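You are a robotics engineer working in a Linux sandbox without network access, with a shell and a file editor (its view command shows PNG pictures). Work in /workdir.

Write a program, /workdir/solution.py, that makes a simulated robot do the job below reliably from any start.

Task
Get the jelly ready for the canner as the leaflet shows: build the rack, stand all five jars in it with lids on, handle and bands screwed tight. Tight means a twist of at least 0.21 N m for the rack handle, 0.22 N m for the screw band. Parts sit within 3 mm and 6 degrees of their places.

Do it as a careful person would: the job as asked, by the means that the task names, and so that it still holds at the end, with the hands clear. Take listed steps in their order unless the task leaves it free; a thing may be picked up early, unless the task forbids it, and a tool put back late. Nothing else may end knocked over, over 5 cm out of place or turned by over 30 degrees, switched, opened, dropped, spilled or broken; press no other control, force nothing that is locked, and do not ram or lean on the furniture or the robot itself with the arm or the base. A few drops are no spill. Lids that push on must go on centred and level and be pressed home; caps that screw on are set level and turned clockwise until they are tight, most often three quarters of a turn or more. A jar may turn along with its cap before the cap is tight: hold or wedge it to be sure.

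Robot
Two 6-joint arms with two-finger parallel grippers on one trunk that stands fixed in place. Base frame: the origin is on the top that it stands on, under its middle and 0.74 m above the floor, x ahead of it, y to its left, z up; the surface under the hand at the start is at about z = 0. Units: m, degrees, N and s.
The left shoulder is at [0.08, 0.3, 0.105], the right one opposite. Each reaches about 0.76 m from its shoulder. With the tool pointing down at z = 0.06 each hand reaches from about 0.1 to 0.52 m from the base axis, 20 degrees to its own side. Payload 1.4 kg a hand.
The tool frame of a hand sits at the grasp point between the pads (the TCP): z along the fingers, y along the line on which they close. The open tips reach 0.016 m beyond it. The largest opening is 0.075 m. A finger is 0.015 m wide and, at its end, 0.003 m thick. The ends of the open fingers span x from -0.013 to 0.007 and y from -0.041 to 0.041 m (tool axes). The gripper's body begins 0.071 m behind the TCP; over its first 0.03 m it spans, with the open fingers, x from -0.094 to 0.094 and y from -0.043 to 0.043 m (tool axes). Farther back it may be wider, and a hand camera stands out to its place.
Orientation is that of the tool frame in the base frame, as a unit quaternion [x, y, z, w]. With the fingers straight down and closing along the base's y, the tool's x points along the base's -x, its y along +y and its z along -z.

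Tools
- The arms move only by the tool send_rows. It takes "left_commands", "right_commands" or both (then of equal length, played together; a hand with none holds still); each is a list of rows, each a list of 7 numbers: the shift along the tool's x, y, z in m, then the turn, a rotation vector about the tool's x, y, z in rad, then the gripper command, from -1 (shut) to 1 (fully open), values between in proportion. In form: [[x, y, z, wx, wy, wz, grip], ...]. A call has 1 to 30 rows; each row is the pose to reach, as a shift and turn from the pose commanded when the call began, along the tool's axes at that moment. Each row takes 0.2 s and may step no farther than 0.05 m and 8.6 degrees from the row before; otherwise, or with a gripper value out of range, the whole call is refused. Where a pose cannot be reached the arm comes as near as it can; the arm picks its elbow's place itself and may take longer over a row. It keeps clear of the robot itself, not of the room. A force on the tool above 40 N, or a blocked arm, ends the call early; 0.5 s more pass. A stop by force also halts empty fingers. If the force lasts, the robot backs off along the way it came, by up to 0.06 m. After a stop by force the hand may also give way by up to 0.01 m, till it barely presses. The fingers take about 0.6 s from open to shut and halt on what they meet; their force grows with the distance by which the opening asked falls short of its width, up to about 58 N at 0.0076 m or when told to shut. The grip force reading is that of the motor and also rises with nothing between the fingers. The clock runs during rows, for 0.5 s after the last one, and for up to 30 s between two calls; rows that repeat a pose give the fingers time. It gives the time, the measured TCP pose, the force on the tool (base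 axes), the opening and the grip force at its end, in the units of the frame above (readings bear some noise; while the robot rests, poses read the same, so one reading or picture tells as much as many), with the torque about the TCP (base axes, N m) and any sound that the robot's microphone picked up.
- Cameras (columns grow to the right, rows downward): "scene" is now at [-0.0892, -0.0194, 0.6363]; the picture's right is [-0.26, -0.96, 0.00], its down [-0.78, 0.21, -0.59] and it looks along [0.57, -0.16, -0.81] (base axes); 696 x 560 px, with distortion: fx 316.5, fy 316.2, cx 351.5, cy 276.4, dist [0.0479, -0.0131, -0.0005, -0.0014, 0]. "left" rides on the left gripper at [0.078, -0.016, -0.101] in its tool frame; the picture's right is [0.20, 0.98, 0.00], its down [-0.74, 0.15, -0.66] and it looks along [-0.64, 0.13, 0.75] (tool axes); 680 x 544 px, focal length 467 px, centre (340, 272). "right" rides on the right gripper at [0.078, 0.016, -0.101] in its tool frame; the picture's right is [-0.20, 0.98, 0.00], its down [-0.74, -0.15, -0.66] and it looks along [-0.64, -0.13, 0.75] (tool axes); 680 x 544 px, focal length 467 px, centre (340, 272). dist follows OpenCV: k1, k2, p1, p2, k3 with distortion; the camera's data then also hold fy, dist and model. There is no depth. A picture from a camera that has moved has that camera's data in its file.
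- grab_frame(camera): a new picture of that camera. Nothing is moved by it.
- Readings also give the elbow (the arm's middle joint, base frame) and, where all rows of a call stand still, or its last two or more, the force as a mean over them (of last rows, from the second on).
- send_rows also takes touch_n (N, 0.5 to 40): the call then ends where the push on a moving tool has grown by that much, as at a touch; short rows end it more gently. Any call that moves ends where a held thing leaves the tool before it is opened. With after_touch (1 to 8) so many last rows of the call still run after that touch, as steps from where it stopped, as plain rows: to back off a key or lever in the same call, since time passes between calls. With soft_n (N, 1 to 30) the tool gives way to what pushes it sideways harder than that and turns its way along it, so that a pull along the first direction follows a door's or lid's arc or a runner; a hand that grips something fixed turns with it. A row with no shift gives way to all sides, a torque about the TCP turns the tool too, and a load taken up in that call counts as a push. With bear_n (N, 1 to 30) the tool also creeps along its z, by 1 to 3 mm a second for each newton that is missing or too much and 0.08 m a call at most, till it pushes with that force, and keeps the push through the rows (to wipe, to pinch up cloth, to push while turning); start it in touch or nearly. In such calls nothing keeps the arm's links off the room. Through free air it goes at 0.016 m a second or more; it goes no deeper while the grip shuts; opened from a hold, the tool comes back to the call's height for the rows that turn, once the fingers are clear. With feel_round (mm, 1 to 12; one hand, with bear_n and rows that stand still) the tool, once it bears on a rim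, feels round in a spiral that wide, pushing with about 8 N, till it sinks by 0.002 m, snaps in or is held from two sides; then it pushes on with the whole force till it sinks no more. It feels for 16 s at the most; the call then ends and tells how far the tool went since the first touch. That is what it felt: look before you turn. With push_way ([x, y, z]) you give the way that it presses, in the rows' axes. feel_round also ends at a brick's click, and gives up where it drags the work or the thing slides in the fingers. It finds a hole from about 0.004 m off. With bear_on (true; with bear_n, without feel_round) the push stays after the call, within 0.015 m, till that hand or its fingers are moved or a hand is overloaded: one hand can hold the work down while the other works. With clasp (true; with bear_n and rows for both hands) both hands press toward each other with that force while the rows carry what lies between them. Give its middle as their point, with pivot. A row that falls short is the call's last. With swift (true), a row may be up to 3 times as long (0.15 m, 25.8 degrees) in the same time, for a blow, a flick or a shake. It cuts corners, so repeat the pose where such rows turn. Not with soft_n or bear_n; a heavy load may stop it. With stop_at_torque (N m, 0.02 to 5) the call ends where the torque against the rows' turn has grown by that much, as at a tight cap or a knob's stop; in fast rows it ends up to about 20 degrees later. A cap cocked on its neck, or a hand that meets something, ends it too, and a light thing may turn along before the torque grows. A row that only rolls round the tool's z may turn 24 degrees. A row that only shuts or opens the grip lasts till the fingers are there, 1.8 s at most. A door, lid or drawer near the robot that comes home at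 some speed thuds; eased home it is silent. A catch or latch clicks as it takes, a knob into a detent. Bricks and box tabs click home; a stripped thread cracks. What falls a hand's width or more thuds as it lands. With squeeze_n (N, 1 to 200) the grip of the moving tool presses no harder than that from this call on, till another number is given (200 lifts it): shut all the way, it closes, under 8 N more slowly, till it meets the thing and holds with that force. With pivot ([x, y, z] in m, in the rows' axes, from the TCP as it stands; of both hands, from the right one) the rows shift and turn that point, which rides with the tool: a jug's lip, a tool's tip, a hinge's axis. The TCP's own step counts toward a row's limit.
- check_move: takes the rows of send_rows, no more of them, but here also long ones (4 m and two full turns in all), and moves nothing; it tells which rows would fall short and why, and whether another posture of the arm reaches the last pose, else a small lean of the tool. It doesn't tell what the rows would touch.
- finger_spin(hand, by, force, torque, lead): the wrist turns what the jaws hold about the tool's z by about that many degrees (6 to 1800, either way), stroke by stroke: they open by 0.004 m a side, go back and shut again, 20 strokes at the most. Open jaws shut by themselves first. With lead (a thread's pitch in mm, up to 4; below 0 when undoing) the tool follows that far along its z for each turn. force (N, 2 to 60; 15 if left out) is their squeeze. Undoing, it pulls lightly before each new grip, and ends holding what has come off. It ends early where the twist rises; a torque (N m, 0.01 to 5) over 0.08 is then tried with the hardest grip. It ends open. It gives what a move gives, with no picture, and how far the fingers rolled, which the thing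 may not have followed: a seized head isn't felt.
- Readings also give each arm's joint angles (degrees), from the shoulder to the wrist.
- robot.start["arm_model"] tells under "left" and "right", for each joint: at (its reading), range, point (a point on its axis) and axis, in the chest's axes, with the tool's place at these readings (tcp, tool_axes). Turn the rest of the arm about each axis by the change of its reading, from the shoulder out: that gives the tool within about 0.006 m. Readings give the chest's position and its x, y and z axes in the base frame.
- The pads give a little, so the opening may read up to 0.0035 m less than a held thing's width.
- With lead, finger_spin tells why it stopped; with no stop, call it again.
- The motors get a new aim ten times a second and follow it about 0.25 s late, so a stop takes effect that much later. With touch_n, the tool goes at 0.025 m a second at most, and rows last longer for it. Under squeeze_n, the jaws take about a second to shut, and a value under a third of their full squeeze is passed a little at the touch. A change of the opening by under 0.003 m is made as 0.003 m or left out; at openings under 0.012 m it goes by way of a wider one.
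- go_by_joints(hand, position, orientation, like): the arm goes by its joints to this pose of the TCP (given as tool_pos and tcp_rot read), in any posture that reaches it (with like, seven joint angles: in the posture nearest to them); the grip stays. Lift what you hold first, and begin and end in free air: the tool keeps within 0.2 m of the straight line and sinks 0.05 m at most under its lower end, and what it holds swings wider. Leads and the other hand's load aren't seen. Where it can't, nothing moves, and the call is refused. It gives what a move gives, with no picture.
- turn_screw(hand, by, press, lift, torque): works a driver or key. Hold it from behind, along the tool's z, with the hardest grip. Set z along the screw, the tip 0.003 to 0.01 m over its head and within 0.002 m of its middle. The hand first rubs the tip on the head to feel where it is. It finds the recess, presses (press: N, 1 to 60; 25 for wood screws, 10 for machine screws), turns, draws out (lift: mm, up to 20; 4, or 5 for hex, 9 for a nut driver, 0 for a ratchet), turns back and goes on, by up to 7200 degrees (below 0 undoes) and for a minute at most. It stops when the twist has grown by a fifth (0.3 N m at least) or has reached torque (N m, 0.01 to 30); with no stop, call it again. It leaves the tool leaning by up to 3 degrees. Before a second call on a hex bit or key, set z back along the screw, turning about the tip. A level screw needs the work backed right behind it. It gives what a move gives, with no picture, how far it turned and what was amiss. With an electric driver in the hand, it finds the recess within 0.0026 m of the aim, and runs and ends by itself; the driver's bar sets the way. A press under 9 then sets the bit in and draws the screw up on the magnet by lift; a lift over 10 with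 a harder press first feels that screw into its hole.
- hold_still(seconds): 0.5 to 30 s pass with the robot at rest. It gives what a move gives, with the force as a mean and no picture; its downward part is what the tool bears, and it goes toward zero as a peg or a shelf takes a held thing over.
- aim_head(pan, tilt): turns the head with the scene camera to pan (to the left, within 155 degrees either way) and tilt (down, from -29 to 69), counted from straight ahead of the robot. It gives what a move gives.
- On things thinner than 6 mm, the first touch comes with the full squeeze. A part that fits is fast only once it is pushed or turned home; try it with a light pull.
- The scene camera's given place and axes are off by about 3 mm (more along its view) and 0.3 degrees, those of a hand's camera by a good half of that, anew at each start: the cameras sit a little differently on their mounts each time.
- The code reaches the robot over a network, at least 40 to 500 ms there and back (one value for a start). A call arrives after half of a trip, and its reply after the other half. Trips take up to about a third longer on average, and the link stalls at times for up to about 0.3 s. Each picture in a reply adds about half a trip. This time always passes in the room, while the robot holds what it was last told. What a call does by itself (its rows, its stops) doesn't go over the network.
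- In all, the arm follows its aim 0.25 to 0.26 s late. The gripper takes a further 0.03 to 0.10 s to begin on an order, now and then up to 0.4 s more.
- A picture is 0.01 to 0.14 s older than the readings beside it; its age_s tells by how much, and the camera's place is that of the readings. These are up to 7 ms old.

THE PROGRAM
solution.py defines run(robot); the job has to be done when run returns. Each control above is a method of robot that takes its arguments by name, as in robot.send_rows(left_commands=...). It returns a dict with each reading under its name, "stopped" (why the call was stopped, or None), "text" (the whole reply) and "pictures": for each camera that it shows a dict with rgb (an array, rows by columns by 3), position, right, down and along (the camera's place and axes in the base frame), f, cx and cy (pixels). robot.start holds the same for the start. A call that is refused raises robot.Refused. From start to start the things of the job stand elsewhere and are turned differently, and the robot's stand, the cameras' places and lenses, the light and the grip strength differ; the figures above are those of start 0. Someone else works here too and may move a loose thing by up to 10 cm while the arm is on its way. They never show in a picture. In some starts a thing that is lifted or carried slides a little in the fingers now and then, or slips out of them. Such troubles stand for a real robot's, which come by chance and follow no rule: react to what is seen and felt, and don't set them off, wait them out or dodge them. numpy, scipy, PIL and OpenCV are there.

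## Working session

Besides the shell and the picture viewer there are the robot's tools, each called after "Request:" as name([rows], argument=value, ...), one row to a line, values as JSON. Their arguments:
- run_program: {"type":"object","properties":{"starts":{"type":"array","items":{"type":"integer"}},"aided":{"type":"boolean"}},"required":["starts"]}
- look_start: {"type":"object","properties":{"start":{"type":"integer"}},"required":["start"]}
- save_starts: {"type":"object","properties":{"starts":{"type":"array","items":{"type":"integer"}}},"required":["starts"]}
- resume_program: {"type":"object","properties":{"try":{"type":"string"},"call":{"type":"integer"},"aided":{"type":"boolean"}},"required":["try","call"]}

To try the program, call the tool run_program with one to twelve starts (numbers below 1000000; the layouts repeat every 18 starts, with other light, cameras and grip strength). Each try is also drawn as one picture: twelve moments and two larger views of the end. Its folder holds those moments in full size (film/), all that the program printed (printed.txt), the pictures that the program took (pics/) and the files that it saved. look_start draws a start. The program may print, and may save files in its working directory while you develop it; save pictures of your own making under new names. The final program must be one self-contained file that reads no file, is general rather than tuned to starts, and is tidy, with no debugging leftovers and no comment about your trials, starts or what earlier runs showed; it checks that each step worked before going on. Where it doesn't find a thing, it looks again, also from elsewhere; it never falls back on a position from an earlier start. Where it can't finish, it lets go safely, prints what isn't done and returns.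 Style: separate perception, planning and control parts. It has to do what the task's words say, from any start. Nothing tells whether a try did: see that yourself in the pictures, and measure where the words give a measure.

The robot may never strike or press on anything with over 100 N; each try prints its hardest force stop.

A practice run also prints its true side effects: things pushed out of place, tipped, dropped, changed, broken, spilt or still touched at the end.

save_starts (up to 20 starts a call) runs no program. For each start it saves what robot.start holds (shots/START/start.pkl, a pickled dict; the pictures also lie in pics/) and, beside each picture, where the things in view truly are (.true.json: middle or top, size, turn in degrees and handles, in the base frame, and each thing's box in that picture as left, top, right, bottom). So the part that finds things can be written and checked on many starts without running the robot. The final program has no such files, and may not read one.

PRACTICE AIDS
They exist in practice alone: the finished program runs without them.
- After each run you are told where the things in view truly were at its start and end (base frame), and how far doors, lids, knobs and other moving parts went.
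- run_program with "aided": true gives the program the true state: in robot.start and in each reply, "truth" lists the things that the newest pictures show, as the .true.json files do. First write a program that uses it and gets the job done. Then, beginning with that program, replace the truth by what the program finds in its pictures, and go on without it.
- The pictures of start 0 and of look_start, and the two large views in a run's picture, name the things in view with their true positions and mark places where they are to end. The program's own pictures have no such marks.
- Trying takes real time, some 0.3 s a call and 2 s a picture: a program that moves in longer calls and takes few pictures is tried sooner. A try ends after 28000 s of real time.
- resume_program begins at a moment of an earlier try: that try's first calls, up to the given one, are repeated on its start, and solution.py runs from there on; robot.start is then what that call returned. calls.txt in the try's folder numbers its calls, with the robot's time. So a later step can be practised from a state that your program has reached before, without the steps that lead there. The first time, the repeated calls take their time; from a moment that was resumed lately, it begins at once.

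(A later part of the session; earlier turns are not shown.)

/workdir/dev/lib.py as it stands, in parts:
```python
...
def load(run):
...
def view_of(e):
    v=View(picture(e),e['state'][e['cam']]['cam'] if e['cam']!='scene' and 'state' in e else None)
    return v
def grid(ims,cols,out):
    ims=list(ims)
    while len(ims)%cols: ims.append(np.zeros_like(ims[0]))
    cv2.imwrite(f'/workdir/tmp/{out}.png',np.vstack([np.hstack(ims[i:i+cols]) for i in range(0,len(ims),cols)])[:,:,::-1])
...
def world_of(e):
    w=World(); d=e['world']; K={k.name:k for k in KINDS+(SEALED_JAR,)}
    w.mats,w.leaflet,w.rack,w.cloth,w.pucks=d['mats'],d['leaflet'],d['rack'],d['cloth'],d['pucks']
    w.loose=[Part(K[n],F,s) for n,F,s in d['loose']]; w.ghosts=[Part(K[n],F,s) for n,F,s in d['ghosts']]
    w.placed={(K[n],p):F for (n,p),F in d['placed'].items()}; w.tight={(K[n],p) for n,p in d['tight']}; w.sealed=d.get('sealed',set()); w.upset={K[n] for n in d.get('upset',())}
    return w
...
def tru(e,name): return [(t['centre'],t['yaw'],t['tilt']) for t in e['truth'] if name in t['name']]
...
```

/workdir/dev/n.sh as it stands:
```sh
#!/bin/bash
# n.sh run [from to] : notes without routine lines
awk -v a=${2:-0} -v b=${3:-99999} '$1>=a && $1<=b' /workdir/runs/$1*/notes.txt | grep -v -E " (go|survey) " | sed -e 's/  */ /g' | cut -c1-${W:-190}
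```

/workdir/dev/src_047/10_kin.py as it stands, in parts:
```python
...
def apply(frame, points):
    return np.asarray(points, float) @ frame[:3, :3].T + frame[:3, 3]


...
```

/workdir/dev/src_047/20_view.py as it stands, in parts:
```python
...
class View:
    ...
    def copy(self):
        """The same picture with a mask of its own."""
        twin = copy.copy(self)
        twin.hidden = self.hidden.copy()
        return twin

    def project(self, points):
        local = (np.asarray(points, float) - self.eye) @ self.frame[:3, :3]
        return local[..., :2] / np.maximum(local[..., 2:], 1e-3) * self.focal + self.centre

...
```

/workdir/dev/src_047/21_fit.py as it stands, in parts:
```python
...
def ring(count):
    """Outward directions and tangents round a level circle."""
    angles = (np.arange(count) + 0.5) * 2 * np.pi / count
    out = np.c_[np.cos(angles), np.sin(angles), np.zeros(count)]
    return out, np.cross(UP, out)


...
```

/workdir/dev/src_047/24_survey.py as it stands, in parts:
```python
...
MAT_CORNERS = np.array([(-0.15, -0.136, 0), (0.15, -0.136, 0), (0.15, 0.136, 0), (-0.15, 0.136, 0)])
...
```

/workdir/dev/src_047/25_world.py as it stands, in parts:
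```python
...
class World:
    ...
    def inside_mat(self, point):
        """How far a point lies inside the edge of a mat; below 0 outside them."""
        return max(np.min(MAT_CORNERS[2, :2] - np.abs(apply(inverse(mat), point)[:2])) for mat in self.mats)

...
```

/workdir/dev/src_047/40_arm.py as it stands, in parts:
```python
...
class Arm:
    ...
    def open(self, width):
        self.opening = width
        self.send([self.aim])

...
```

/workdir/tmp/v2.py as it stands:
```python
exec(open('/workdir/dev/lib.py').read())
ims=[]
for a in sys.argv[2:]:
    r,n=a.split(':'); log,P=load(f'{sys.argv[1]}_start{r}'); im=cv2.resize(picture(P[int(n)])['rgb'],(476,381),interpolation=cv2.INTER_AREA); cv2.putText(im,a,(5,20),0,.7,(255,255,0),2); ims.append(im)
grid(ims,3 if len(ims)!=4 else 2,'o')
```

```bash
cd /workdir && W=200 dev/n.sh 047_start134 3915 3990; W=200 dev/n.sh 047_start134 905 930;  python3 tmp/v2.py 047 134:105 134:452 134:457 134:458
```

```text
 3915 #1679 p451 HOP lid left grip0 lean-10 from (253,472,19.0 t0) to 2 (290,222,68.0 t0) cost 0.8 q[ 41 20 15 -25 0 1]
 3918 #1681 p452 locate lid fit=0.61 (256,476,8.0 t1) moved=(2.6 4.2 -11.0|-0.6 0.3 0.0) T[lid -3,+3 z8 y154 t180]
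 3918 #1681 p452 SETBACK the lid lies otherwise than it seemed to take:2395 < install:2826 < attempt:3007
 3934 #1687 p454 rack fit=0.58 moved=(0.2 1.3 0.6|-0.6 -0.2 0.1)
 3934 #1688 p455 HOP lid left grip0 lean0 from (256,476,8.0 t0) to 2 (290,223,68.0 t0) cost 4.2 q[ 42 12 25 -38 0 2]
 3957 #1690 p456 locate lid fit=0.56 (258,477,8.0 t0) moved=(1.5 0.9 -0.0|0.3 0.0 0.0) T[lid -5,+2 z8 y154 t180]
 3959 #1692 p457 locate lid fit=0.57 (259,476,8.2 t0) moved=(1.0 -0.8 0.1|0.4 0.1 0.0) T[lid -6,+3 z8 y154 t180]
 3966 #1695 p457 shut width=42.50 miss=(0.0 -0.8 4.2|-0.0 -0.1 -0.1) moved=(0.2 -0.1 0.0|-0.1 -0.2 0.1)
 3972 #1697 p457 stopped stopped in row 15 (left hand): the held thing left the tool; the commanded pose is now the measured one force=[1.00 -0.30 -0.60] torque=[0.02 -0.02 0.05] (400,253,174.4 t160)
 3974 #1699 p457 SETBACK the left arm was stopped: stopped in row 15 (left hand): the held thing left the tool; the commanded pose is now the measured one send:2152 < follow:2182 < drive:2210 < go:234
 3989 #1704 p459 rack fit=0.58 moved=(-0.1 0.5 1.1|-0.5 -0.3 0.1)
 905 #463 p103 locate lid fit=0.84 (250,650,20.4 t1) moved=(-0.1 -1.0 1.4|-0.1 -0.5 -0.0) T[lid -3,+3 z17 y-90 t0]
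 908 #465 p104 locate lid fit=0.83 (251,650,20.8 t0) moved=(0.7 0.7 0.4|-0.1 -0.2 -0.0) T[lid -4,+3 z17 y-90 t0]
 912 #467 p104 shut width=42.50 miss=(-1.2 0.1 0.4|-0.1 0.0 0.1) moved=(-0.2 -0.2 -3.1|0.0 -0.0 0.0)
 917 #470 p104 shut width=42.50 miss=(-1.1 -0.9 -0.7|-0.3 0.3 0.0) moved=(0.7 0.7 1.4|0.1 -0.1 -0.0)
 922 #472 p104 stopped stopped in row 9 (left hand): the held thing left the tool; the commanded pose is now the measured one force=[1.40 1.40 -0.40] torque=[0.01 0.05 -0.01] (296,457,94.1 t178)
 924 #474 p104 SETBACK the left arm was stopped: stopped in row 9 (left hand): the held thing left the tool; the commanded pose is now the measured one send:2152 < follow:2182 < drive:2210 < go:2341 <
```

View /workdir/tmp/o.png

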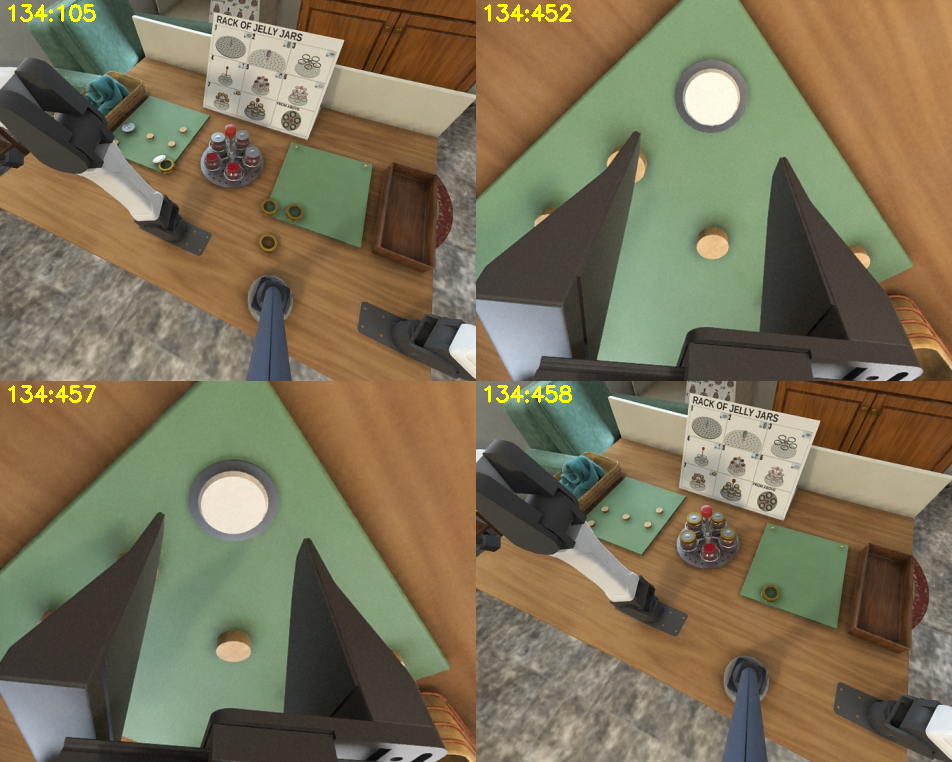

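```bash
cd /workdir && for f in runs/04[467]*/notes.txt; do r=$(basename $(dirname $f)); sed -e 's/  */ /g' $f | awk -v r=${r/_start/:} '/ HOP /{h=($5=="handle"); if(h){hop=$6" "$7" "$8" from "$10" "$11" to "$13" "$14" "$15}} h&&/ set down /{print r,$3,hop,"| SET",$6,$7,$(NF-3),$(NF-2),$NF; w=1; next} w&&/locate handle/{print "      ->",$6,$7,$8,$(NF-3),$(NF-2),$NF; w=0} w&&/ SETBACK /{print "      ->",$5,$6,$7,$8,$9,$10; w=0}' ; done | awk '/^      ->/{printf " %s\n",$0;next}{printf "%s",$0}' | sed -e 's/  */ /g' | cut -c1-200
```

```text
044:112 p53 right grip1 lean-60 from (466,-548,17.1 t85) to None (355,-311,8.0 t0) | SET (356,-311,5.5 t1) -0,-2 z8 t1] -> fit=0.76 (356,-315,6.3 t0) -2,+0 z8 t0]
044:113 p35 right grip1 lean-60 from (387,-234,16.4 t90) to None (280,-19,8.0 t0) | SET (280,-17,7.4 t1) -0,+2 z8 t0] -> fit=0.77 (283,-17,8.2 t1) -3,-0 z8 t0]
044:114 p62 right grip1 lean105 from (425,-565,8.4 t85) to None (370,-334,24.0 t90) | SET (370,-334,23.9 t90) -1,+1 z3 t90] -> fit=0.79 (377,-329,16.3 t86) +1,-2 z-5 t85]
044:114 p66 right grip0 lean75 from (370,-334,24.0 t90) to None (310,-0,0.0 t0) | SET (309,-1,-2.5 t1) -3,+1 z0 t2] -> fit=0.75 (311,1,-1.8 t1) -4,-1 z0 t0]
044:115 p48 right grip0 lean30 from (488,-595,7.4 t1) to None (415,-365,8.0 t0) | SET (412,-365,7.4 t1) +1,+1 z8 t2] -> fit=0.73 (411,-365,7.2 t0) +3,+2 z8 t0]
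044:116 p34 right grip0 lean20 from (491,-135,8.4 t1) to None (235,154,0.0 t0) | SET (236,152,-3.0 t0) -4,-2 z0 t0] -> fit=0.80 (235,154,-0.6 t1) -3,-2 z0 t0]
044:117 p54 right grip0 lean75 from (278,-575,9.9 t82) to None (445,-366,8.0 t0) | SET (442,-366,4.4 t1) -0,-2 z8 t2] -> fit=0.79 (442,-368,7.1 t0) +3,-0 z8 t0]
044:118 p33 right grip1 lean-60 from (443,-637,11.2 t86) to None (385,-367,8.0 t0) | SET (386,-367,4.6 t1) +4,-2 z8 t2] -> fit=0.67 (386,-369,6.8 t0) +4,+2 z8 t0]
044:119 p32 right grip2 lean90 from (360,-614,9.6 t86) to None (355,-411,24.0 t90) | SET (353,-409,19.7 t91) -2,+2 z-5 t86] -> fit=0.69 (350,-407,16.4 t86) +2,-3 z-5 t85]
044:119 p36 right grip0 lean75 from (355,-411,24.0 t90) to None (235,13,8.0 t0) | SET (233,14,5.1 t0) -1,+1 z8 t1] -> fit=0.85 (233,14,5.4 t0) -0,-0 z8 t0]
044:120 p34 right grip0 lean-60 from (467,-451,9.4 t82) to None (325,-224,8.0 t0) | SET (328,-226,8.4 t2) +2,+1 z8 t2] -> fit=0.71 (326,-222,6.6 t1) -0,-0 z8 t0]
044:121 p31 right grip1 lean-60 from (462,-538,16.6 t91) to None (355,-319,8.0 t0) | SET (356,-318,5.5 t1) +1,-2 z8 t2] -> fit=0.74 (358,-321,5.2 t0) -2,+0 z8 t0]
044:121 p72 right grip0 lean75 from (357,-109,8.8 t86) to None (430,-319,8.0 t0) | SET (427,-318,5.3 t1) -3,-0 z7 t4] -> fit=0.34 (437,-341,9.5 t2) +45,-15 z-6 t91]
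044:121 p78 right grip2 lean90 from (439,-342,16.6 t91) to None (330,-463,24.0 t90) | SET (328,-465,19.9 t91) -3,+1 z-5 t86] -> fit=0.80 (323,-462,16.6 t86) +1,+2 z-5 t85]
044:121 p82 right grip0 lean75 from (330,-463,24.0 t90) to None (430,-319,8.0 t0) | SET (427,-319,5.7 t1) -3,+1 z7 t4] -> fit=0.70 (426,-318,6.5 t0) -3,+1 z8 t0]
044:121 p107 right grip0 lean10 from (430,-319,8.0 t0) to 0 (353,-130,46.0 t0) | SET (205,-49,-2.7 t1) -3,-2 z0 t1] -> fit=0.77 (205,-49,-1.9 t1) -3,-2 z0 t0]
044:123 p34 right grip0 lean20 from (484,-332,7.7 t1) to 0 (321,56,46.0 t0) | SET (161,24,-2.5 t1) -1,-3 z0 t0] -> fit=0.80 (160,22,0.2 t1) +0,-1 z0 t0]
044:127 p35 right grip2 lean105 from (389,-250,14.6 t89) to None (255,-96,24.0 t90) | SET (253,-97,20.1 t91) -3,-2 z-5 t86] -> fit=0.71 (254,-99,16.0 t86) -1,+1 z-6 t86]
044:127 p39 left grip0 lean75 from (255,-96,24.0 t90) to None (295,-11,8.0 t0) | SET (297,-14,9.2 t1) -4,+2 z8 t2] -> fit=0.73 (294,-9,8.9 t1) -3,-0 z8 t0]
044:127 p58 left grip0 lean10 from (295,-11,8.0 t0) to 0 (375,172,46.0 t0) | SET (384,304,1.1 t0) -2,-1 z0 t0] -> fit=0.73 (385,303,-1.4 t1) -1,-1 z0 t0]
046:129 p37 right grip0 lean15 from (486,-240,8.2 t1) to None (355,41,0.0 t0) | SET (355,41,0.7 t0) -1,+4 z0 t1] -> fit=0.78 (358,42,0.1 t1) -4,+1 z0 t0]
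046:130 p32 right grip1 lean-60 from (466,-541,15.5 t84) to None (265,-230,0.0 t0) | SET (268,-225,5.4 t2) +1,+4 z5 t2] -> fit=0.71 (268,-226,0.5 t0) -1,-2 z0 t0]
046:131 p32 right grip1 lean-60 from (384,-231,15.6 t89) to None (280,-14,8.0 t0) | SET (281,-13,6.3 t1) +3,+1 z8 t1] -> fit=0.70 (283,-13,9.4 t0) -0,+1 z8 t0]
046:132 p38 right grip1 lean105 from (436,-571,8.0 t86) to None (160,-163,16.0 t90) | SET (162,-166,17.0 t92) -1,-5 z-14 t86] -> fit=0.76 (163,-168,9.1 t86) -6,+0 z-13 t85]
046:132 p42 right grip0 lean75 from (160,-163,16.0 t90) to None (310,-2,0.0 t0) | SET (314,-2,0.2 t1) -1,-1 z0 t2] -> fit=0.76 (317,0,-1.3 t0) -6,-2 z0 t0]
046:132 p51 right grip0 lean15 from (310,-2,0.0 t0) to 0 (387,-145,46.0 t0) | SET (309,-3,-1.6 t1) -7,-3 z0 t0] -> fit=0.81 (309,-5,0.3 t0) -6,+0 z0 t0]
046:133 p32 right grip0 lean30 from (485,-584,7.8 t1) to None (430,-362,8.0 t0) | SET (427,-363,7.1 t1) -2,+3 z8 t2] -> fit=0.76 (426,-361,7.6 t1) +2,+2 z8 t0]
046:134 p37 right grip0 lean20 from (488,-143,6.6 t1) to None (355,75,8.0 t0) | SET (354,75,7.8 t0) -2,+2 z8 t1] -> fit=0.77 (357,76,7.0 t1) -4,+2 z8 t0]
046:134 p52 left grip0 lean10 from (355,75,8.0 t0) to 0 (348,253,46.0 t0) | SET (293,390,-3.1 t1) -6,+1 z0 t0] -> fit=0.83 (295,388,-2.1 t1) -6,+3 z0 t0]
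046:135 p37 right grip0 lean75 from (287,-572,9.2 t80) to None (415,-305,8.0 t0) | SET (416,-306,5.4 t1) -2,-3 z7 t4] -> fit=0.76 (411,-306,7.4 t0) -1,-2 z8 t0]
046:137 p32 right grip1 lean90 from (353,-612,10.7 t87) to None (270,-489,24.0 t90) | SET (270,-490,21.6 t91) +2,+1 z-1 t86] -> fit=0.71 (268,-489,24.2 t90) +4,+1 z-1 t86]
046:137 p36 right grip0 lean60 from (270,-489,24.0 t90) to None (430,-300,0.0 t0) | SET (430,-300,-0.9 t0) -3,+1 z0 t3] -> fit=0.79 (423,-300,-1.0 t0) +1,+2 z0 t0]
046:138 p30 right grip1 lean-60 from (456,-435,8.2 t81) to None (295,-157,8.0 t0) | SET (296,-156,6.5 t2) +5,-2 z8 t1] -> fit=0.74 (296,-156,9.7 t0) +3,-2 z8 t0]
046:139 p30 right grip1 lean-60 from (450,-525,16.0 t91) to None (340,-309,8.0 t0) | SET (339,-308,5.4 t2) +4,-2 z8 t2] -> fit=0.76 (340,-310,6.1 t1) +3,-0 z8 t0]
046:139 p109 right grip0 lean75 from (299,-181,8.2 t85) to None (430,-309,8.0 t0) | SET (435,-308,18.5 t2) +2,+0 z20 t2] -> fit=0.68 (427,-308,7.4 t0) +4,-1 z8 t0]
047:129 p43 right grip0 lean15 from (486,-240,8.2 t1) to None (355,41,0.0 t0) | SET (354,38,-0.2 t0) -3,+2 z0 t1] -> fit=0.78 (356,41,-0.2 t1) -2,+2 z0 t0]
047:130 p32 right grip1 lean-60 from (466,-540,15.6 t84) to None (265,-230,0.0 t0) | SET (268,-232,0.6 t4) +2,-0 z0 t2] -> fit=0.73 (269,-230,-1.1 t1) -3,-2 z0 t0]
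047:130 p53 right grip0 lean10 from (265,-230,0.0 t0) to 0 (358,-133,46.0 t0) | SET (428,-305,4.6 t1) -5,-2 z8 t1] -> fit=0.71 (428,-305,5.9 t1) -3,-2 z8 t0]
047:130 p65 right grip0 lean15 from (430,-305,8.0 t0) to 0 (357,-132,46.0 t0) | SET (429,-304,9.6 t0) -1,-2 z8 t0] -> fit=0.66 (430,-305,6.7 t0) -1,-2 z8 t0]
047:130 p86 right grip0 lean20 from (430,-305,8.0 t0) to 0 (355,-132,46.0 t0) | SET (431,-304,10.1 t0) -0,-2 z8 t0] -> fit=0.69 (431,-305,7.1 t0) -2,-2 z8 t0]
047:132 p43 right grip1 lean105 from (436,-571,8.0 t86) to None (175,-133,16.0 t90) | SET (174,-135,14.4 t92) -7,-2 z-13 t85] -> fit=0.79 (173,-137,9.6 t86) -4,+2 z-13 t85]
047:132 p47 right grip0 lean75 from (175,-133,16.0 t90) to None (415,-377,8.0 t0) | SET (414,-377,5.3 t1) -3,+1 z7 t4] -> fit=0.67 (411,-375,7.1 t0) -4,+1 z8 t0]
047:132 p55 right grip0 lean15 from (415,-377,8.0 t0) to 0 (387,-142,46.0 t0) | SET (311,-257,1.9 t0) -2,+1 z0 t0] -> fit=0.76 (311,-257,0.8 t0) -3,-1 z0 t0]
047:132 p74 right grip0 lean20 from (310,-257,0.0 t0) to 0 (386,-143,46.0 t0) | SET (249,-227,-1.7 t1) -5,+2 z0 t2] -> fit=0.76 (249,-226,-3.2 t0) -5,+0 z0 t0]
047:132 p104 right grip0 lean15 from (250,-227,0.0 t0) to 0 (386,-141,46.0 t0) | SET (310,-4,-3.3 t1) -9,-3 z0 t2] -> fit=0.78 (309,-6,0.0 t0) -7,+2 z0 t0]
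047:132 p112 right grip0 lean20 from (310,-2,0.0 t0) to 0 (383,-141,46.0 t0) | SET (248,-229,-1.5 t1) -4,-1 z-1 t2] -> fit=0.73 (249,-229,-3.6 t0) -5,-0 z0 t0]
047:132 p129 right grip0 lean15 from (250,-227,0.0 t0) to 0 (381,-140,46.0 t0) | SET (307,-260,-3.2 t2) -8,-2 z0 t1] -> fit=0.77 (301,-260,0.6 t0) -1,+0 z0 t0]
047:134 p37 right grip0 lean20 from (488,-143,6.6 t1) to None (355,75,8.0 t0) | SET (354,71,6.1 t1) -4,+1 z8 t1] -> fit=0.74 (354,73,7.6 t1) -3,+2 z8 t0]
047:135 p37 right grip0 lean75 from (287,-572,9.4 t80) to None (400,-365,8.0 t0) | SET (399,-363,4.6 t1) -2,-0 z7 t4] -> fit=0.76 (397,-363,6.3 t0) -2,-0 z8 t0]
047:136 p32 right grip1 lean-60 from (437,-633,10.4 t86) to None (220,-137,0.0 t0) | SET (229,-136,7.1 t1) +12,+2 z7 t10] -> fit=0.22 (233,-120,1.0 t0) -12,-25 z-14 t86]
047:136 p55 right grip2 lean105 from (288,-288,8.6 t71) to None (345,-447,24.0 t90) | SET (344,-448,20.7 t91) +3,-3 z-3 t87] -> fit=0.77 (345,-453,17.7 t86) +6,+1 z-5 t85]
047:136 p59 right grip0 lean75 from (345,-447,24.0 t90) to None (430,-362,8.0 t0) | SET (426,-362,4.5 t0) -0,-1 z7 t3] -> fit=0.66 (425,-363,6.2 t1) +3,+0 z8 t0]
047:136 p66 right grip0 lean15 from (430,-362,8.0 t0) to 0 (381,-162,46.0 t0) | SET (427,-362,5.2 t1) +1,+0 z8 t1] -> fit=0.26 (411,-356,6.9 t1) +62,+46 z-4 t90]
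047:136 p88 right grip1 lean90 from (447,-361,17.9 t92) to None (345,-447,24.0 t90) | SET (346,-447,24.5 t90) +4,+0 z4 t90] -> fit=0.77 (343,-449,17.0 t86) +6,+0 z-5 t85]
047:136 p92 right grip0 lean75 from (345,-447,24.0 t90) to None (430,-362,8.0 t0) | SET (427,-362,4.6 t1) +1,+0 z7 t3] -> fit=0.30 (455,-347,8.8 t2) +17,+48 z-8 t86]
047:136 p107 right grip1 lean-60 from (454,-357,8.9 t84) to None (355,-362,8.0 t0) | SET (355,-361,6.0 t1) +3,-2 z7 t2] -> fit=0.22 (364,-354,8.6 t1) -36,+44 z-14 t86]
047:136 p121 right grip1 lean-60 from (341,-363,9.2 t86) to None (355,-362,8.0 t0) | SET (355,-363,5.9 t0) +4,-3 z8 t2] -> fit=0.26 (348,-357,7.4 t0) -7,+47 z-8 t86]
047:136 p135 right grip1 lean-60 from (353,-363,9.0 t86) to None (355,-362,8.0 t0) | SET (356,-362,6.0 t1) +4,-3 z8 t2] -> fit=0.29 (351,-358,7.8 t1) +5,+50 z-12 t83]
047:136 p149 right grip1 lean-60 from (358,-365,7.2 t82) to None (355,-362,8.0 t0) | SET (359,-366,12.5 t1) +9,-2 z14 t10] -> fit=0.23 (345,-356,7.4 t0) +4,+51 z-14 t86]
047:136 p163 right grip1 lean90 from (302,-340,9.5 t87) to None (345,-447,24.0 t90) | SET (344,-448,23.5 t90) +2,-1 z-1 t88] -> fit=0.77 (340,-447,16.8 t86) +5,+1 z-1 t86]
047:136 p167 right grip0 lean75 from (345,-447,24.0 t90) to None (430,-362,8.0 t0) | SET (428,-364,4.6 t1) +1,-3 z7 t4] -> fit=0.27 (410,-345,6.3 t1) +47,+43 z-13 t85]
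047:136 p193 right grip1 lean90 from (447,-381,16.0 t91) to None (345,-447,24.0 t90) | SET (346,-447,23.7 t91) +3,-2 z1 t87] -> fit=0.79 (342,-449,17.0 t86) +6,+1 z-5 t85]
047:136 p197 right grip0 lean75 from (345,-447,24.0 t90) to None (430,-362,8.0 t0) | SET (427,-361,4.5 t1) -0,+2 z7 t3] -> fit=0.26 (438,-352,7.8 t1) +14,+50 z-13 t85]
047:141 p43 right grip0 lean20 from (488,-336,7.7 t2) to 0 (324,55,46.0 t0) | SET (249,-117,4.1 t1) -1,-1 z8 t0] -> fit=0.83 (249,-119,8.1 t1) +0,+0 z8 t0]
047:141 p61 left grip0 lean20 from (250,-116,8.0 t0) to 0 (325,53,46.0 t0) | SET (189,-39,1.8 t1) -1,+2 z0 t1] -> fit=0.80 (189,-39,-0.0 t1) -0,-0 z0 t0]
047:142 p34 right grip1 lean-60 from (402,-233,18.4 t91) to None (280,-27,8.0 t0) | SET (280,-26,6.4 t1) +2,-0 z8 t1] -> fit=0.74 (286,-27,6.9 t0) -5,-0 z8 t0]
047:143 p34 right grip1 lean105 from (579,-517,8.7 t85) to None (300,-323,24.0 t90) | SET (299,-322,22.3 t91) -0,+5 z-1 t86] -> fit=0.46 (295,-321,24.3 t90) +4,+2 z1 t86]
047:143 p38 right grip0 lean75 from (300,-323,24.0 t90) to None (445,-257,0.0 t0) | SET (444,-257,-2.5 t0) +2,+2 z0 t1] -> fit=0.73 (444,-257,0.4 t0) +1,+2 z0 t0]
047:144 p31 right grip1 lean-60 from (476,-592,13.7 t83) to None (400,-361,8.0 t0) | SET (400,-359,7.3 t1) +1,-0 z8 t1] -> fit=0.72 (400,-360,4.9 t0) +1,+1 z8 t0]
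047:145 p42 right grip2 lean90 from (376,-248,16.5 t90) to None (255,-20,24.0 t90) | SET (256,-20,20.6 t90) -0,+0 z-4 t87] -> fit=0.62 (253,-20,16.3 t86) +2,+0 z-6 t86]
047:145 p46 right grip0 lean60 from (255,-20,24.0 t90) to None (280,286,0.0 t0) | SET (280,285,-0.8 t0) -7,+1 z0 t1] -> fit=0.70 (275,288,-0.3 t0) -2,-1 z0 t0]
```

```bash
cd /workdir && sed -n 1,125p dev/src/20_view.py
```

```text
# ---------------------------------------------------------------------------
# Perception: pictures and the rack plate
# ---------------------------------------------------------------------------

PLATE_RADIUS, PLATE_TOP = 0.104, 0.006
PLATE_HOLES = np.array([radius * heading(2 * np.pi * k / count)
                        for radius, count in ((0.028, 10), (0.048, 15), (0.068, 20), (0.088, 25))
                        for k in range(count)])
TABLE_SPOTS = np.stack(np.meshgrid(np.arange(-0.04, 0.56, 0.01), np.arange(-0.5, 0.5, 0.01), [0.0]), -1)[:, :, 0]

# Log ratios of red and of blue to green, counted from those of the table's wood.
COLOURS = {'wood': (0.02, 0), 'mat': (-0.51, 0.16), 'steel': (-0.29, 0.36), 'jelly': (0.18, 0.3),
           'knob': (0.72, 0.28), 'gold': (-0.14, -0.25), 'cloth': (-0.8, 0.45)}


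class View:
    """An undistorted picture with its camera's pose and the part of it that the robot hides."""

    def __init__(self, picture, frame=None):
        self.rgb = np.ascontiguousarray(picture['rgb'])
        self.focal = picture['f']
        self.centre = np.array([picture['cx'], picture['cy']]) - 0.5
        self.matrix = np.array([[self.focal, 0, self.centre[0]], [0, self.focal, self.centre[1]], [0, 0, 1]])
        self.hidden = np.zeros(self.rgb.shape[:2], np.uint8)
        if 'dist' in picture:
            lens = self.matrix.copy()
            lens[1, 1] = picture['fy']
            self.rgb, shown = (cv2.undistort(image, lens, np.array(picture['dist'], float), None, self.matrix)
                               for image in (self.rgb, 255 - self.hidden))
            self.hidden = cv2.dilate((shown < 255).view(np.uint8), np.ones((5, 5)))
        self.told = pose(nearest_rotation([picture[k] for k in ('right', 'down', 'along')]), picture['position'])
        self.frame = self.told if frame is None else frame

    @property
    def eye(self):
        return self.frame[:3, 3]

    @cached_property
    def slopes(self):
        """The colour structure tensor (xx, xy, yy) of the picture's log tones."""
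        tone = np.log(cv2.GaussianBlur(self.rgb.astype(np.float32), (0, 0), 0.7) + 30)
        du, dv = (cv2.Sobel(tone, cv2.CV_32F, *order) / 4 for order in ((1, 0), (0, 1)))
        return np.dstack([(du * du).sum(2), (du * dv).sum(2), (dv * dv).sum(2)])

    @cached_property
    def chroma(self):
        tones = np.log(cv2.GaussianBlur(self.rgb.astype(np.float32), (0, 0), 0.6) + 4)
        return tones[..., [0, 2]] - tones[..., 1:2]

    @cached_property
    def wood(self):
        """The chroma of the table in this picture, which tells the camera's colour cast."""
        pixels = self.project(TABLE_SPOTS)
        table = sample(self.chroma, pixels)[self.shows(pixels)]
        wood = table[(table[:, 0] > 0.12) & (table[:, 1] < -0.25) & (table[:, 0] - table[:, 1] > 0.5)]
        return np.median(wood, 0) if len(wood) > 20 else np.array([0.3, -0.42])

    @cached_property
    def shares(self):
        """For each colour, how much each pixel has of it."""
        chroma = self.chroma - self.wood
        likeness = np.array([np.exp(-np.sum((chroma - c) ** 2, -1) / 0.03) for c in COLOURS.values()], np.float32)
        shares = dict(zip(COLOURS, likeness / (likeness.sum(0) + 1e-3)))
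        return dict(shares, red=shares['jelly'] + shares['knob'])

    def copy(self):
        """The same picture with a mask of its own."""
        twin = copy.copy(self)
        twin.hidden = self.hidden.copy()
        return twin

    def project(self, points):
        local = (np.asarray(points, float) - self.eye) @ self.frame[:3, :3]
        return local[..., :2] / np.maximum(local[..., 2:], 1e-3) * self.focal + self.centre

    def rays(self, pixels):
        flat = (np.asarray(pixels, float) - self.centre) / self.focal
        return np.concatenate([flat, np.ones(flat.shape[:-1] + (1,))], -1) @ self.frame[:3, :3].T

    def on_level(self, pixels, height):
        rays = self.rays(pixels)
        return self.eye + rays * (height - self.eye[2]) / np.minimum(rays[..., 2:], -1e-3)

    def shows(self, pixels, border=3):
        rows, columns = self.hidden.shape
        u, v = pixels[..., 0], pixels[..., 1]
        inside = (u > border) & (v > border) & (u < columns - 1 - border) & (v < rows - 1 - border)
        return inside & (self.hidden[np.where(inside, v, 0).astype(int), np.where(inside, u, 0).astype(int)] == 0)

    def hide(self, corners, spare=3):
        """Masks the outline of a convex body."""
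        ahead = corners[(corners - self.eye) @ self.frame[:3, 2] > 0.004]
        if len(ahead) > 2:
            hull = cv2.convexHull(np.clip(self.project(ahead), -9000, 9000).round().astype(np.int32))
            cv2.fillConvexPoly(self.hidden, hull, 1)
            cv2.polylines(self.hidden, [hull], True, 1, 2 * spare + 1)


def sample(image, pixels):
    grid = np.asarray(pixels, np.float32).reshape(-1, pixels.shape[-2], 2)
    values = cv2.remap(image, grid, None, cv2.INTER_LINEAR, borderMode=cv2.BORDER_REPLICATE)
    return values.reshape(pixels.shape[:-1] + image.shape[2:])


def dark_spots(view):
    """Centres of small dark grey ellipses, in pixels."""
    grey = cv2.GaussianBlur(view.rgb.astype(np.float32).mean(2), (0, 0), 0.8)
    ground = cv2.morphologyEx(grey, cv2.MORPH_CLOSE, cv2.getStructuringElement(cv2.MORPH_ELLIPSE, (31, 31)))
    count, labels, boxes, centres = cv2.connectedComponentsWithStats((grey < 0.8 * ground).astype(np.uint8))
    spots = []
    for label in range(1, count):
        left, top, wide, high, area = boxes[label]
        if not 14 < area < 700:
            continue
        patch = labels[top:top + high, left:left + wide] == label
        thin, long = np.linalg.eigvalsh(np.cov(np.nonzero(patch)))
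        colour = view.rgb[top:top + high, left:left + wide][patch].mean(0)
        if long < 8 * thin and area > 3.8 * np.pi * np.sqrt(thin * long) and np.ptp(colour) < 0.42 * colour.max():
            spots.append(centres[label])
    spots = np.reshape(spots, (-1, 2))
    return spots[view.shows(spots, 8)]


def grow_hole_match(seen, placed, seed):
    """Extends a match of two holes to all seen ones. Returns which fit, and their holes."""
```

```bash
cd /workdir && cat > tmp/h136.py <<'EOF'
exec(open('/workdir/dev/lib.py').read())
log,P=load('047_start136')
for n in list(range(58,82))+list(range(90,95))+list(range(105,110)):
    e=P[n]; print(n,round(e['t']),e['cam'],[(np.round(np.array(c)*1e3).astype(int).tolist(),round(t)) for c,y,t in tru(e,'handle')], 'tool',np.round(e['state']['right']['tool'][:3,3]*1e3), 'w',e['state']['right']['width'])
EOF
python3 tmp/h136.py; W=180 dev/n.sh 047_start136 | awk '$3=="p91"||$3=="p92"||$3=="p93"||$3=="p107"||$3=="p108"'; grep -E " (p92|p107) go" runs/047_start136/notes.txt | cut -c1-150; python3 tmp/v2.py 047 136:92 136:93 136:107 136:108 136:121 136:122
```

```text
58 512 right [([392, -414, 21], 85)] tool [ 422. -381.   55.] w 0.047
59 528 right [([433, -361, 89], 3)] tool [ 426. -361.  130.] w 0.0307
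60 538 scene [([427, -362, 64], 0)] tool [ 395. -356.  118.] w 0.0478
61 546 right [([427, -362, 64], 0)] tool [ 414. -358.  169.] w 0.0478
62 549 right [([427, -362, 64], 0)] tool [ 417. -362.  137.] w 0.0478
63 560 right [([381, -164, 126], 3)] tool [ 377. -165.  171.] w 0.0305
64 563 right [([381, -162, 124], 3)] tool [ 377. -164.  170.] w 0.0305
65 566 right [([381, -162, 131], 5)] tool [ 376. -165.  176.] w 0.0305
66 573 right [([432, -363, 92], 4)] tool [ 425. -362.  137.] w 0.0305
67 591 scene [([473, -309, 16], 90)] tool [ -71. -620.  204.] w 0.0475
68 599 right [([473, -309, 16], 90)] tool [ 252. -218.  170.] w 0.0749
69 599 scene [([473, -309, 16], 90)] tool [ 252. -218.  170.] w 0.0749
70 604 right [([473, -309, 16], 90)] tool [ 382. -162.  114.] w 0.041
71 608 right [([473, -309, 16], 90)] tool [ 380. -160.   81.] w 0.041
72 617 right [([473, -309, 16], 90)] tool [ 382. -160.   86.] w 0.0252
73 632 right [([473, -309, 16], 90)] tool [ 383. -159.   87.] w 0.0413
74 632 scene [([473, -309, 16], 90)] tool [ 383. -159.   87.] w 0.0413
75 639 right [([473, -309, 16], 90)] tool [ 409. -359.  165.] w 0.0473
76 648 scene [([473, -309, 16], 90)] tool [ -71. -621.  203.] w 0.0473
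77 656 right [([473, -309, 16], 90)] tool [ 249. -217.  172.] w 0.0749
78 663 scene [([473, -309, 16], 90)] tool [ -71. -621.  206.] w 0.0749
79 670 right [([473, -309, 16], 90)] tool [ 324. -306.  171.] w 0.0749
80 673 right [([473, -309, 16], 90)] tool [ 403. -264.  160.] w 0.0749
81 676 right [([473, -309, 16], 90)] tool [ 428. -297.  149.] w 0.0749
90 778 right [([387, -408, 21], 85)] tool [ 427. -365.   86.] w 0.048
91 781 right [([387, -408, 21], 85)] tool [ 415. -373.   55.] w 0.048
92 797 right [([431, -362, 89], 3)] tool [ 425. -362.  129.] w 0.0307
93 807 scene [([427, -353, 64], 7)] tool [ 395. -357.  118.] w 0.0478
94 817 right [([470, -301, 14], 86)] tool [ 418. -361.  169.] w 0.0478
105 918 right [([470, -301, 14], 86)] tool [ 472. -276.   83.] w 0.0216
106 921 right [([470, -301, 14], 86)] tool [ 470. -283.   52.] w 0.0216
107 937 right [([360, -365, 85], 7)] tool [ 351. -372.   92.] w 0.0089
108 946 scene [([328, -310, 13], 86)] tool [ 335. -398.   86.] w 0.0218
109 955 right [([328, -310, 13], 86)] tool [ 338. -359.  169.] w 0.048
 781 #285 p91 locate handle fit=0.71 (344,-450,17.4 t85) moved=(1.0 -1.2 0.4|0.2 -0.2 -0.1) T[han +5,+2 z-5 y-46 t85]
 786 #287 p91 shut width=30.70 miss=(-0.7 -0.2 0.6|-0.3 -0.1 -0.1) moved=(-0.1 -0.3 -1.4|0.2 0.2 0.1)
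 797 #291 p92 in hand handle fit=0.83 moved=(0.7 0.4 1.4|-0.0 -1.5 0.0)
 802 #293 p92 set down (427,-362,4.6 t1) T[han +1,+0 z7 y-126 t3]
 807 #297 p93 HOP handle right grip0 lean10 from (430,-362,8.0 t0) to 0 (381,-161,46.0 t0) cost 1.4 q[-10 23 -11 -22 0 0]
 937 #333 p107 in hand handle fit=0.71 moved=(-4.0 0.8 1.2|-0.3 -1.6 -0.5)
 942 #335 p107 set down (355,-361,6.0 t1) T[han +3,-2 z7 y67 t2]
 946 #339 p108 HOP handle right grip0 lean15 from (355,-362,8.0 t0) to 0 (381,-160,46.0 t0) cost 1.4 q[-12 2 15 -32 0 -2]
```

View /workdir/tmp/o.png

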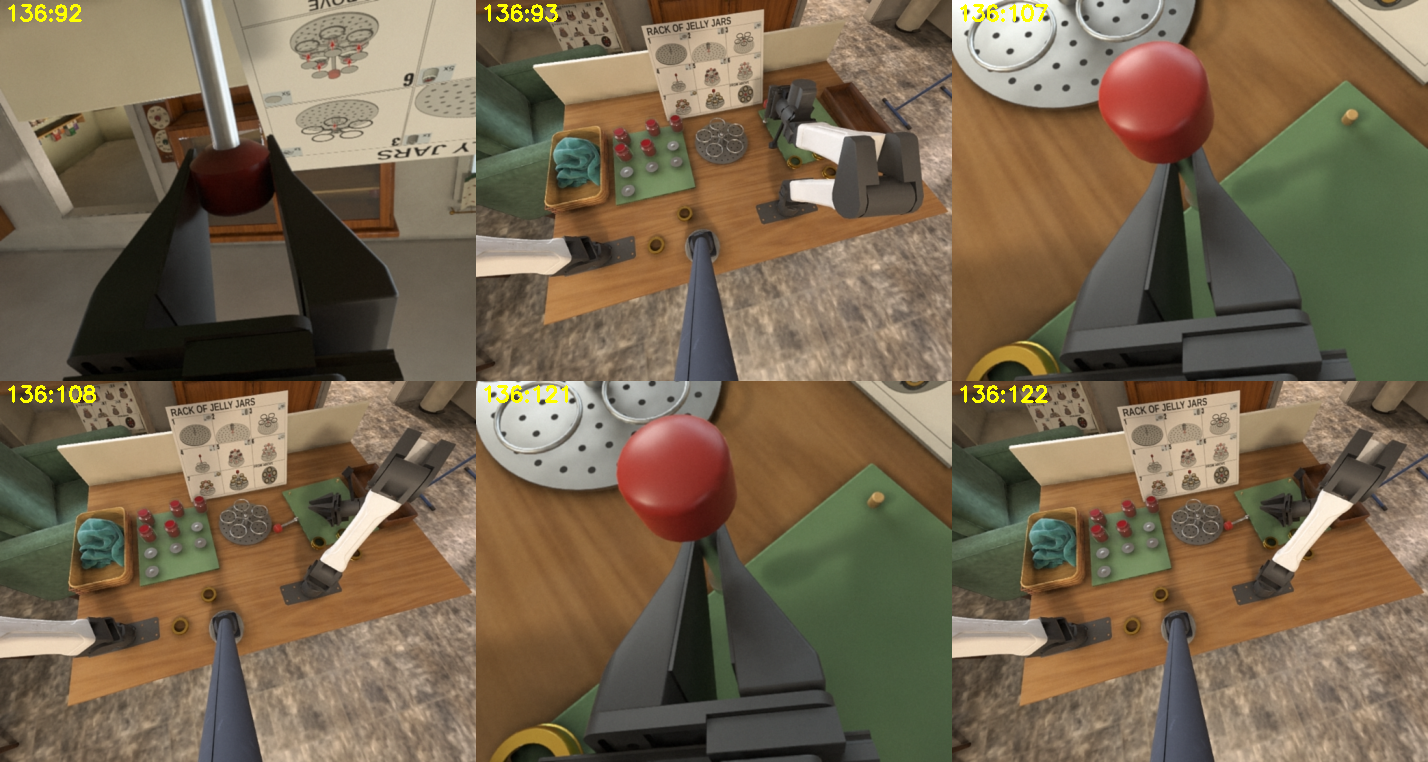

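```bash
cd /workdir && cat > tmp/h136.py <<'EOF'
exec(open('/workdir/dev/lib.py').read())
log,P=load('047_start136')
ims=[]
for n in (61,80,109,108):
    e=P[n]; v=view_of(e); w=world_of(e); im=v.rgb.copy()
    for m in w.mats:
        c=apply(m,MAT_CORNERS)
        for a,b in zip(c,np.roll(c,1,0)):
            for p in v.project(np.linspace(a,b,80)): cv2.circle(im,tuple(np.clip(p,-999,2000).round().astype(int)),1,(255,0,255),-1)
    for s in ((0.427,-0.362,0.008),(0.355,-0.362,0.008)):
        for p in v.project(np.array(s)+0.009*ring(16)[0]): cv2.circle(im,tuple(p.round().astype(int)),1,(0,0,255),-1)
    ims.append(cv2.resize(im,(680,544)))
    print([w.inside_mat(np.array(s)) for s in ((0.427,-0.362,0.008),(0.355,-0.362,0.008))])
grid(ims,2,'o'); print(MAT_CORNERS)
EOF
python3 tmp/h136.py; cat dev/src/24_survey.py
```

```text
[np.float64(0.025476444824539146), np.float64(0.025954013485838645)]
[np.float64(0.025476444824539146), np.float64(0.025954013485838645)]
[np.float64(0.025476444824539146), np.float64(0.025954013485838645)]
[np.float64(0.025476444824539146), np.float64(0.025954013485838645)]
[[-0.15  -0.136  0.   ]
 [ 0.15  -0.136  0.   ]
 [ 0.15   0.136  0.   ]
 [-0.15   0.136  0.   ]]
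# ---------------------------------------------------------------------------
# Perception: the table as the head camera shows it
# ---------------------------------------------------------------------------

MAT_TOP = 0.008
MAT_CORNERS = np.array([(-0.15, -0.136, 0), (0.15, -0.136, 0), (0.15, 0.136, 0), (-0.15, 0.136, 0)])
STRIP_CORNERS = np.array([(-0.15, 0.185, 0), (0.17, 0.185, 0), (0.17, 0.4, 0), (-0.15, 0.4, 0)])    # from a mat's middle
LEAFLET_CORNERS = np.array([(0.13, 0.209, 0.22), (0, 0.209, 0.003), (0, -0.209, 0.003), (0.13, -0.209, 0.22)])
MAT = Lines((MAT_CORNERS[k - 1], MAT_CORNERS[k], 40) for k in range(4))
LEAFLET = Lines((LEAFLET_CORNERS[k], LEAFLET_CORNERS[k + 1], 40) for k in range(3))
LEVEL = np.array([0.01, 0.01, 1e-4, 1e-4, 1e-4, 0.04])    # spread of a thing that can only slide and turn


class Overview:
    """A picture from the head, redrawn as plans of the table: one for each colour and height."""

    CELL = 0.0025
    GRID = np.stack(np.meshgrid(np.arange(-0.04, 0.72, CELL), np.arange(-0.85, 0.85, CELL), [0.0], indexing='ij'),
                    -1)[:, :, 0]

    def __init__(self, view):
        self.view = view
        self.pixels = lru_cache(4)(lambda height: view.project(Overview.GRID + height * UP).astype(np.float32))

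    def plan(self, colour, height, unseen=0.0):
        """How much of a colour shows at each spot of that height."""
        pixels = self.pixels(round(height, 3))
        return np.where(self.view.shows(pixels), sample(self.view.shares[colour], pixels), np.float32(unseen))

    def patch(self, colour, height, length, width, ahead=0.0):
        """A colour's mean share in a rectangle round each spot, or round a spot that lies farther ahead."""
        mean = cv2.blur(self.plan(colour, height, unseen=0.4), (round(width / self.CELL), round(length / self.CELL)))
        return np.roll(mean, -round(ahead / self.CELL), 0)

    def peaks(self, score, apart, count):
        """The cells of the highest scores that are not too near each other."""
        size = 2 * round(apart / self.CELL) + 1
        cells = np.argwhere((score == cv2.dilate(score, np.ones((size, size), np.uint8))) & (score > 0.01))
        return [tuple(cell) for cell in cells[np.argsort(-score[tuple(cells.T)])[:count]]]

    def best_fits(self, shape, score, height, count):
        fits = [fit_outline(self.view, shape, [pose(place=self.GRID[cell] + height * UP)], LEVEL, 0.01)
                for cell in self.peaks(score, 0.08, count)]
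        return [frame for frame, fit in sorted(fits, key=second, reverse=True) if fit > 0.35]

    def find_mats(self):
        score = self.patch('mat', MAT_TOP, 0.3, 0.27) - self.patch('mat', MAT_TOP, 0.34, 0.31)
        return self.best_fits(MAT, score * (score > 0.06), MAT_TOP, 2)

    def find_leaflet(self):
        score = (self.patch('steel', 0.017, 0.02, 0.42, 0.01) - self.patch('steel', 0, 0.02, 0.42, -0.01)
                 - 0.6 * self.patch('steel', 0.017, 0.02, 0.48, 0.01))
        score[-20:] = 0
        return self.best_fits(LEAFLET, score, 0, 1)

    def find_plate(self):
        score = self.patch('steel', PLATE_TOP, 0.17, 0.17) - 1.3 * self.patch('steel', PLATE_TOP, 0.27, 0.27)
        return self.best_fits(PLATE, score, 0, 3)[:1]

    def candidates(self, kind, rests, zone, count):
        """Poses within the zone at which a kind's marks show best, each with how well they do."""
        @cache
        def contrast(colour, height, size):
            plan = self.plan(colour, height)
            near, far = (cv2.GaussianBlur(plan, (0, 0), sigma / self.CELL) for sigma in (0.7 * size, 2.5 * size))
            return near - 1.2 * far

        def score(rest):
            by_colour = {}
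            for colour, point, size in kind.marks:
                x, y, z = apply(rest, point)
                plan, cells = contrast(colour, round(z + MAT_TOP / 2, 3), size), np.rint(np.divide((x, y), self.CELL))
                by_colour.setdefault(colour, []).append(np.roll(plan, -cells.astype(int), (0, 1)))
            means = np.maximum([np.mean(plans, 0) for plans in by_colour.values()], 0)
            return means.prod(0) ** (1 / len(means)) * zone

        best, which = np.zeros(zone.shape), np.zeros(zone.shape, int)
        for k, scores in enumerate(map(score, rests)):
            best, which = np.maximum(best, scores), np.where(scores > best, k, which)
        return [(shifted(rests[which[cell]], self.GRID[cell]), best[cell]) for cell in self.peaks(best, 0.03, count)]


def hide_robot(view, arms):
    """Masks the mast, the arms and the plates that they stand on."""
    view.hide(tube_points((0, 0, -0.02), (0, 0, 0.06), 0.06))
    view.hide(tube_points((0, 0, 0), (-0.12, 0, 0.45), 0.028))
    for arm in arms:
        view.hide(BASES[arm.side] + box_points((-0.04, -0.105, 0), (0.04, 0.105, 0.01), 1))
        for link, points in zip(arm.model.links(arm.q), (COLUMN, UPPER_ARM, FOREARM, WRIST)):
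            view.hide(apply(link, points))
        view.hide(apply(arm.tool, hand_points(arm.side, FULL_OPENING)))
```

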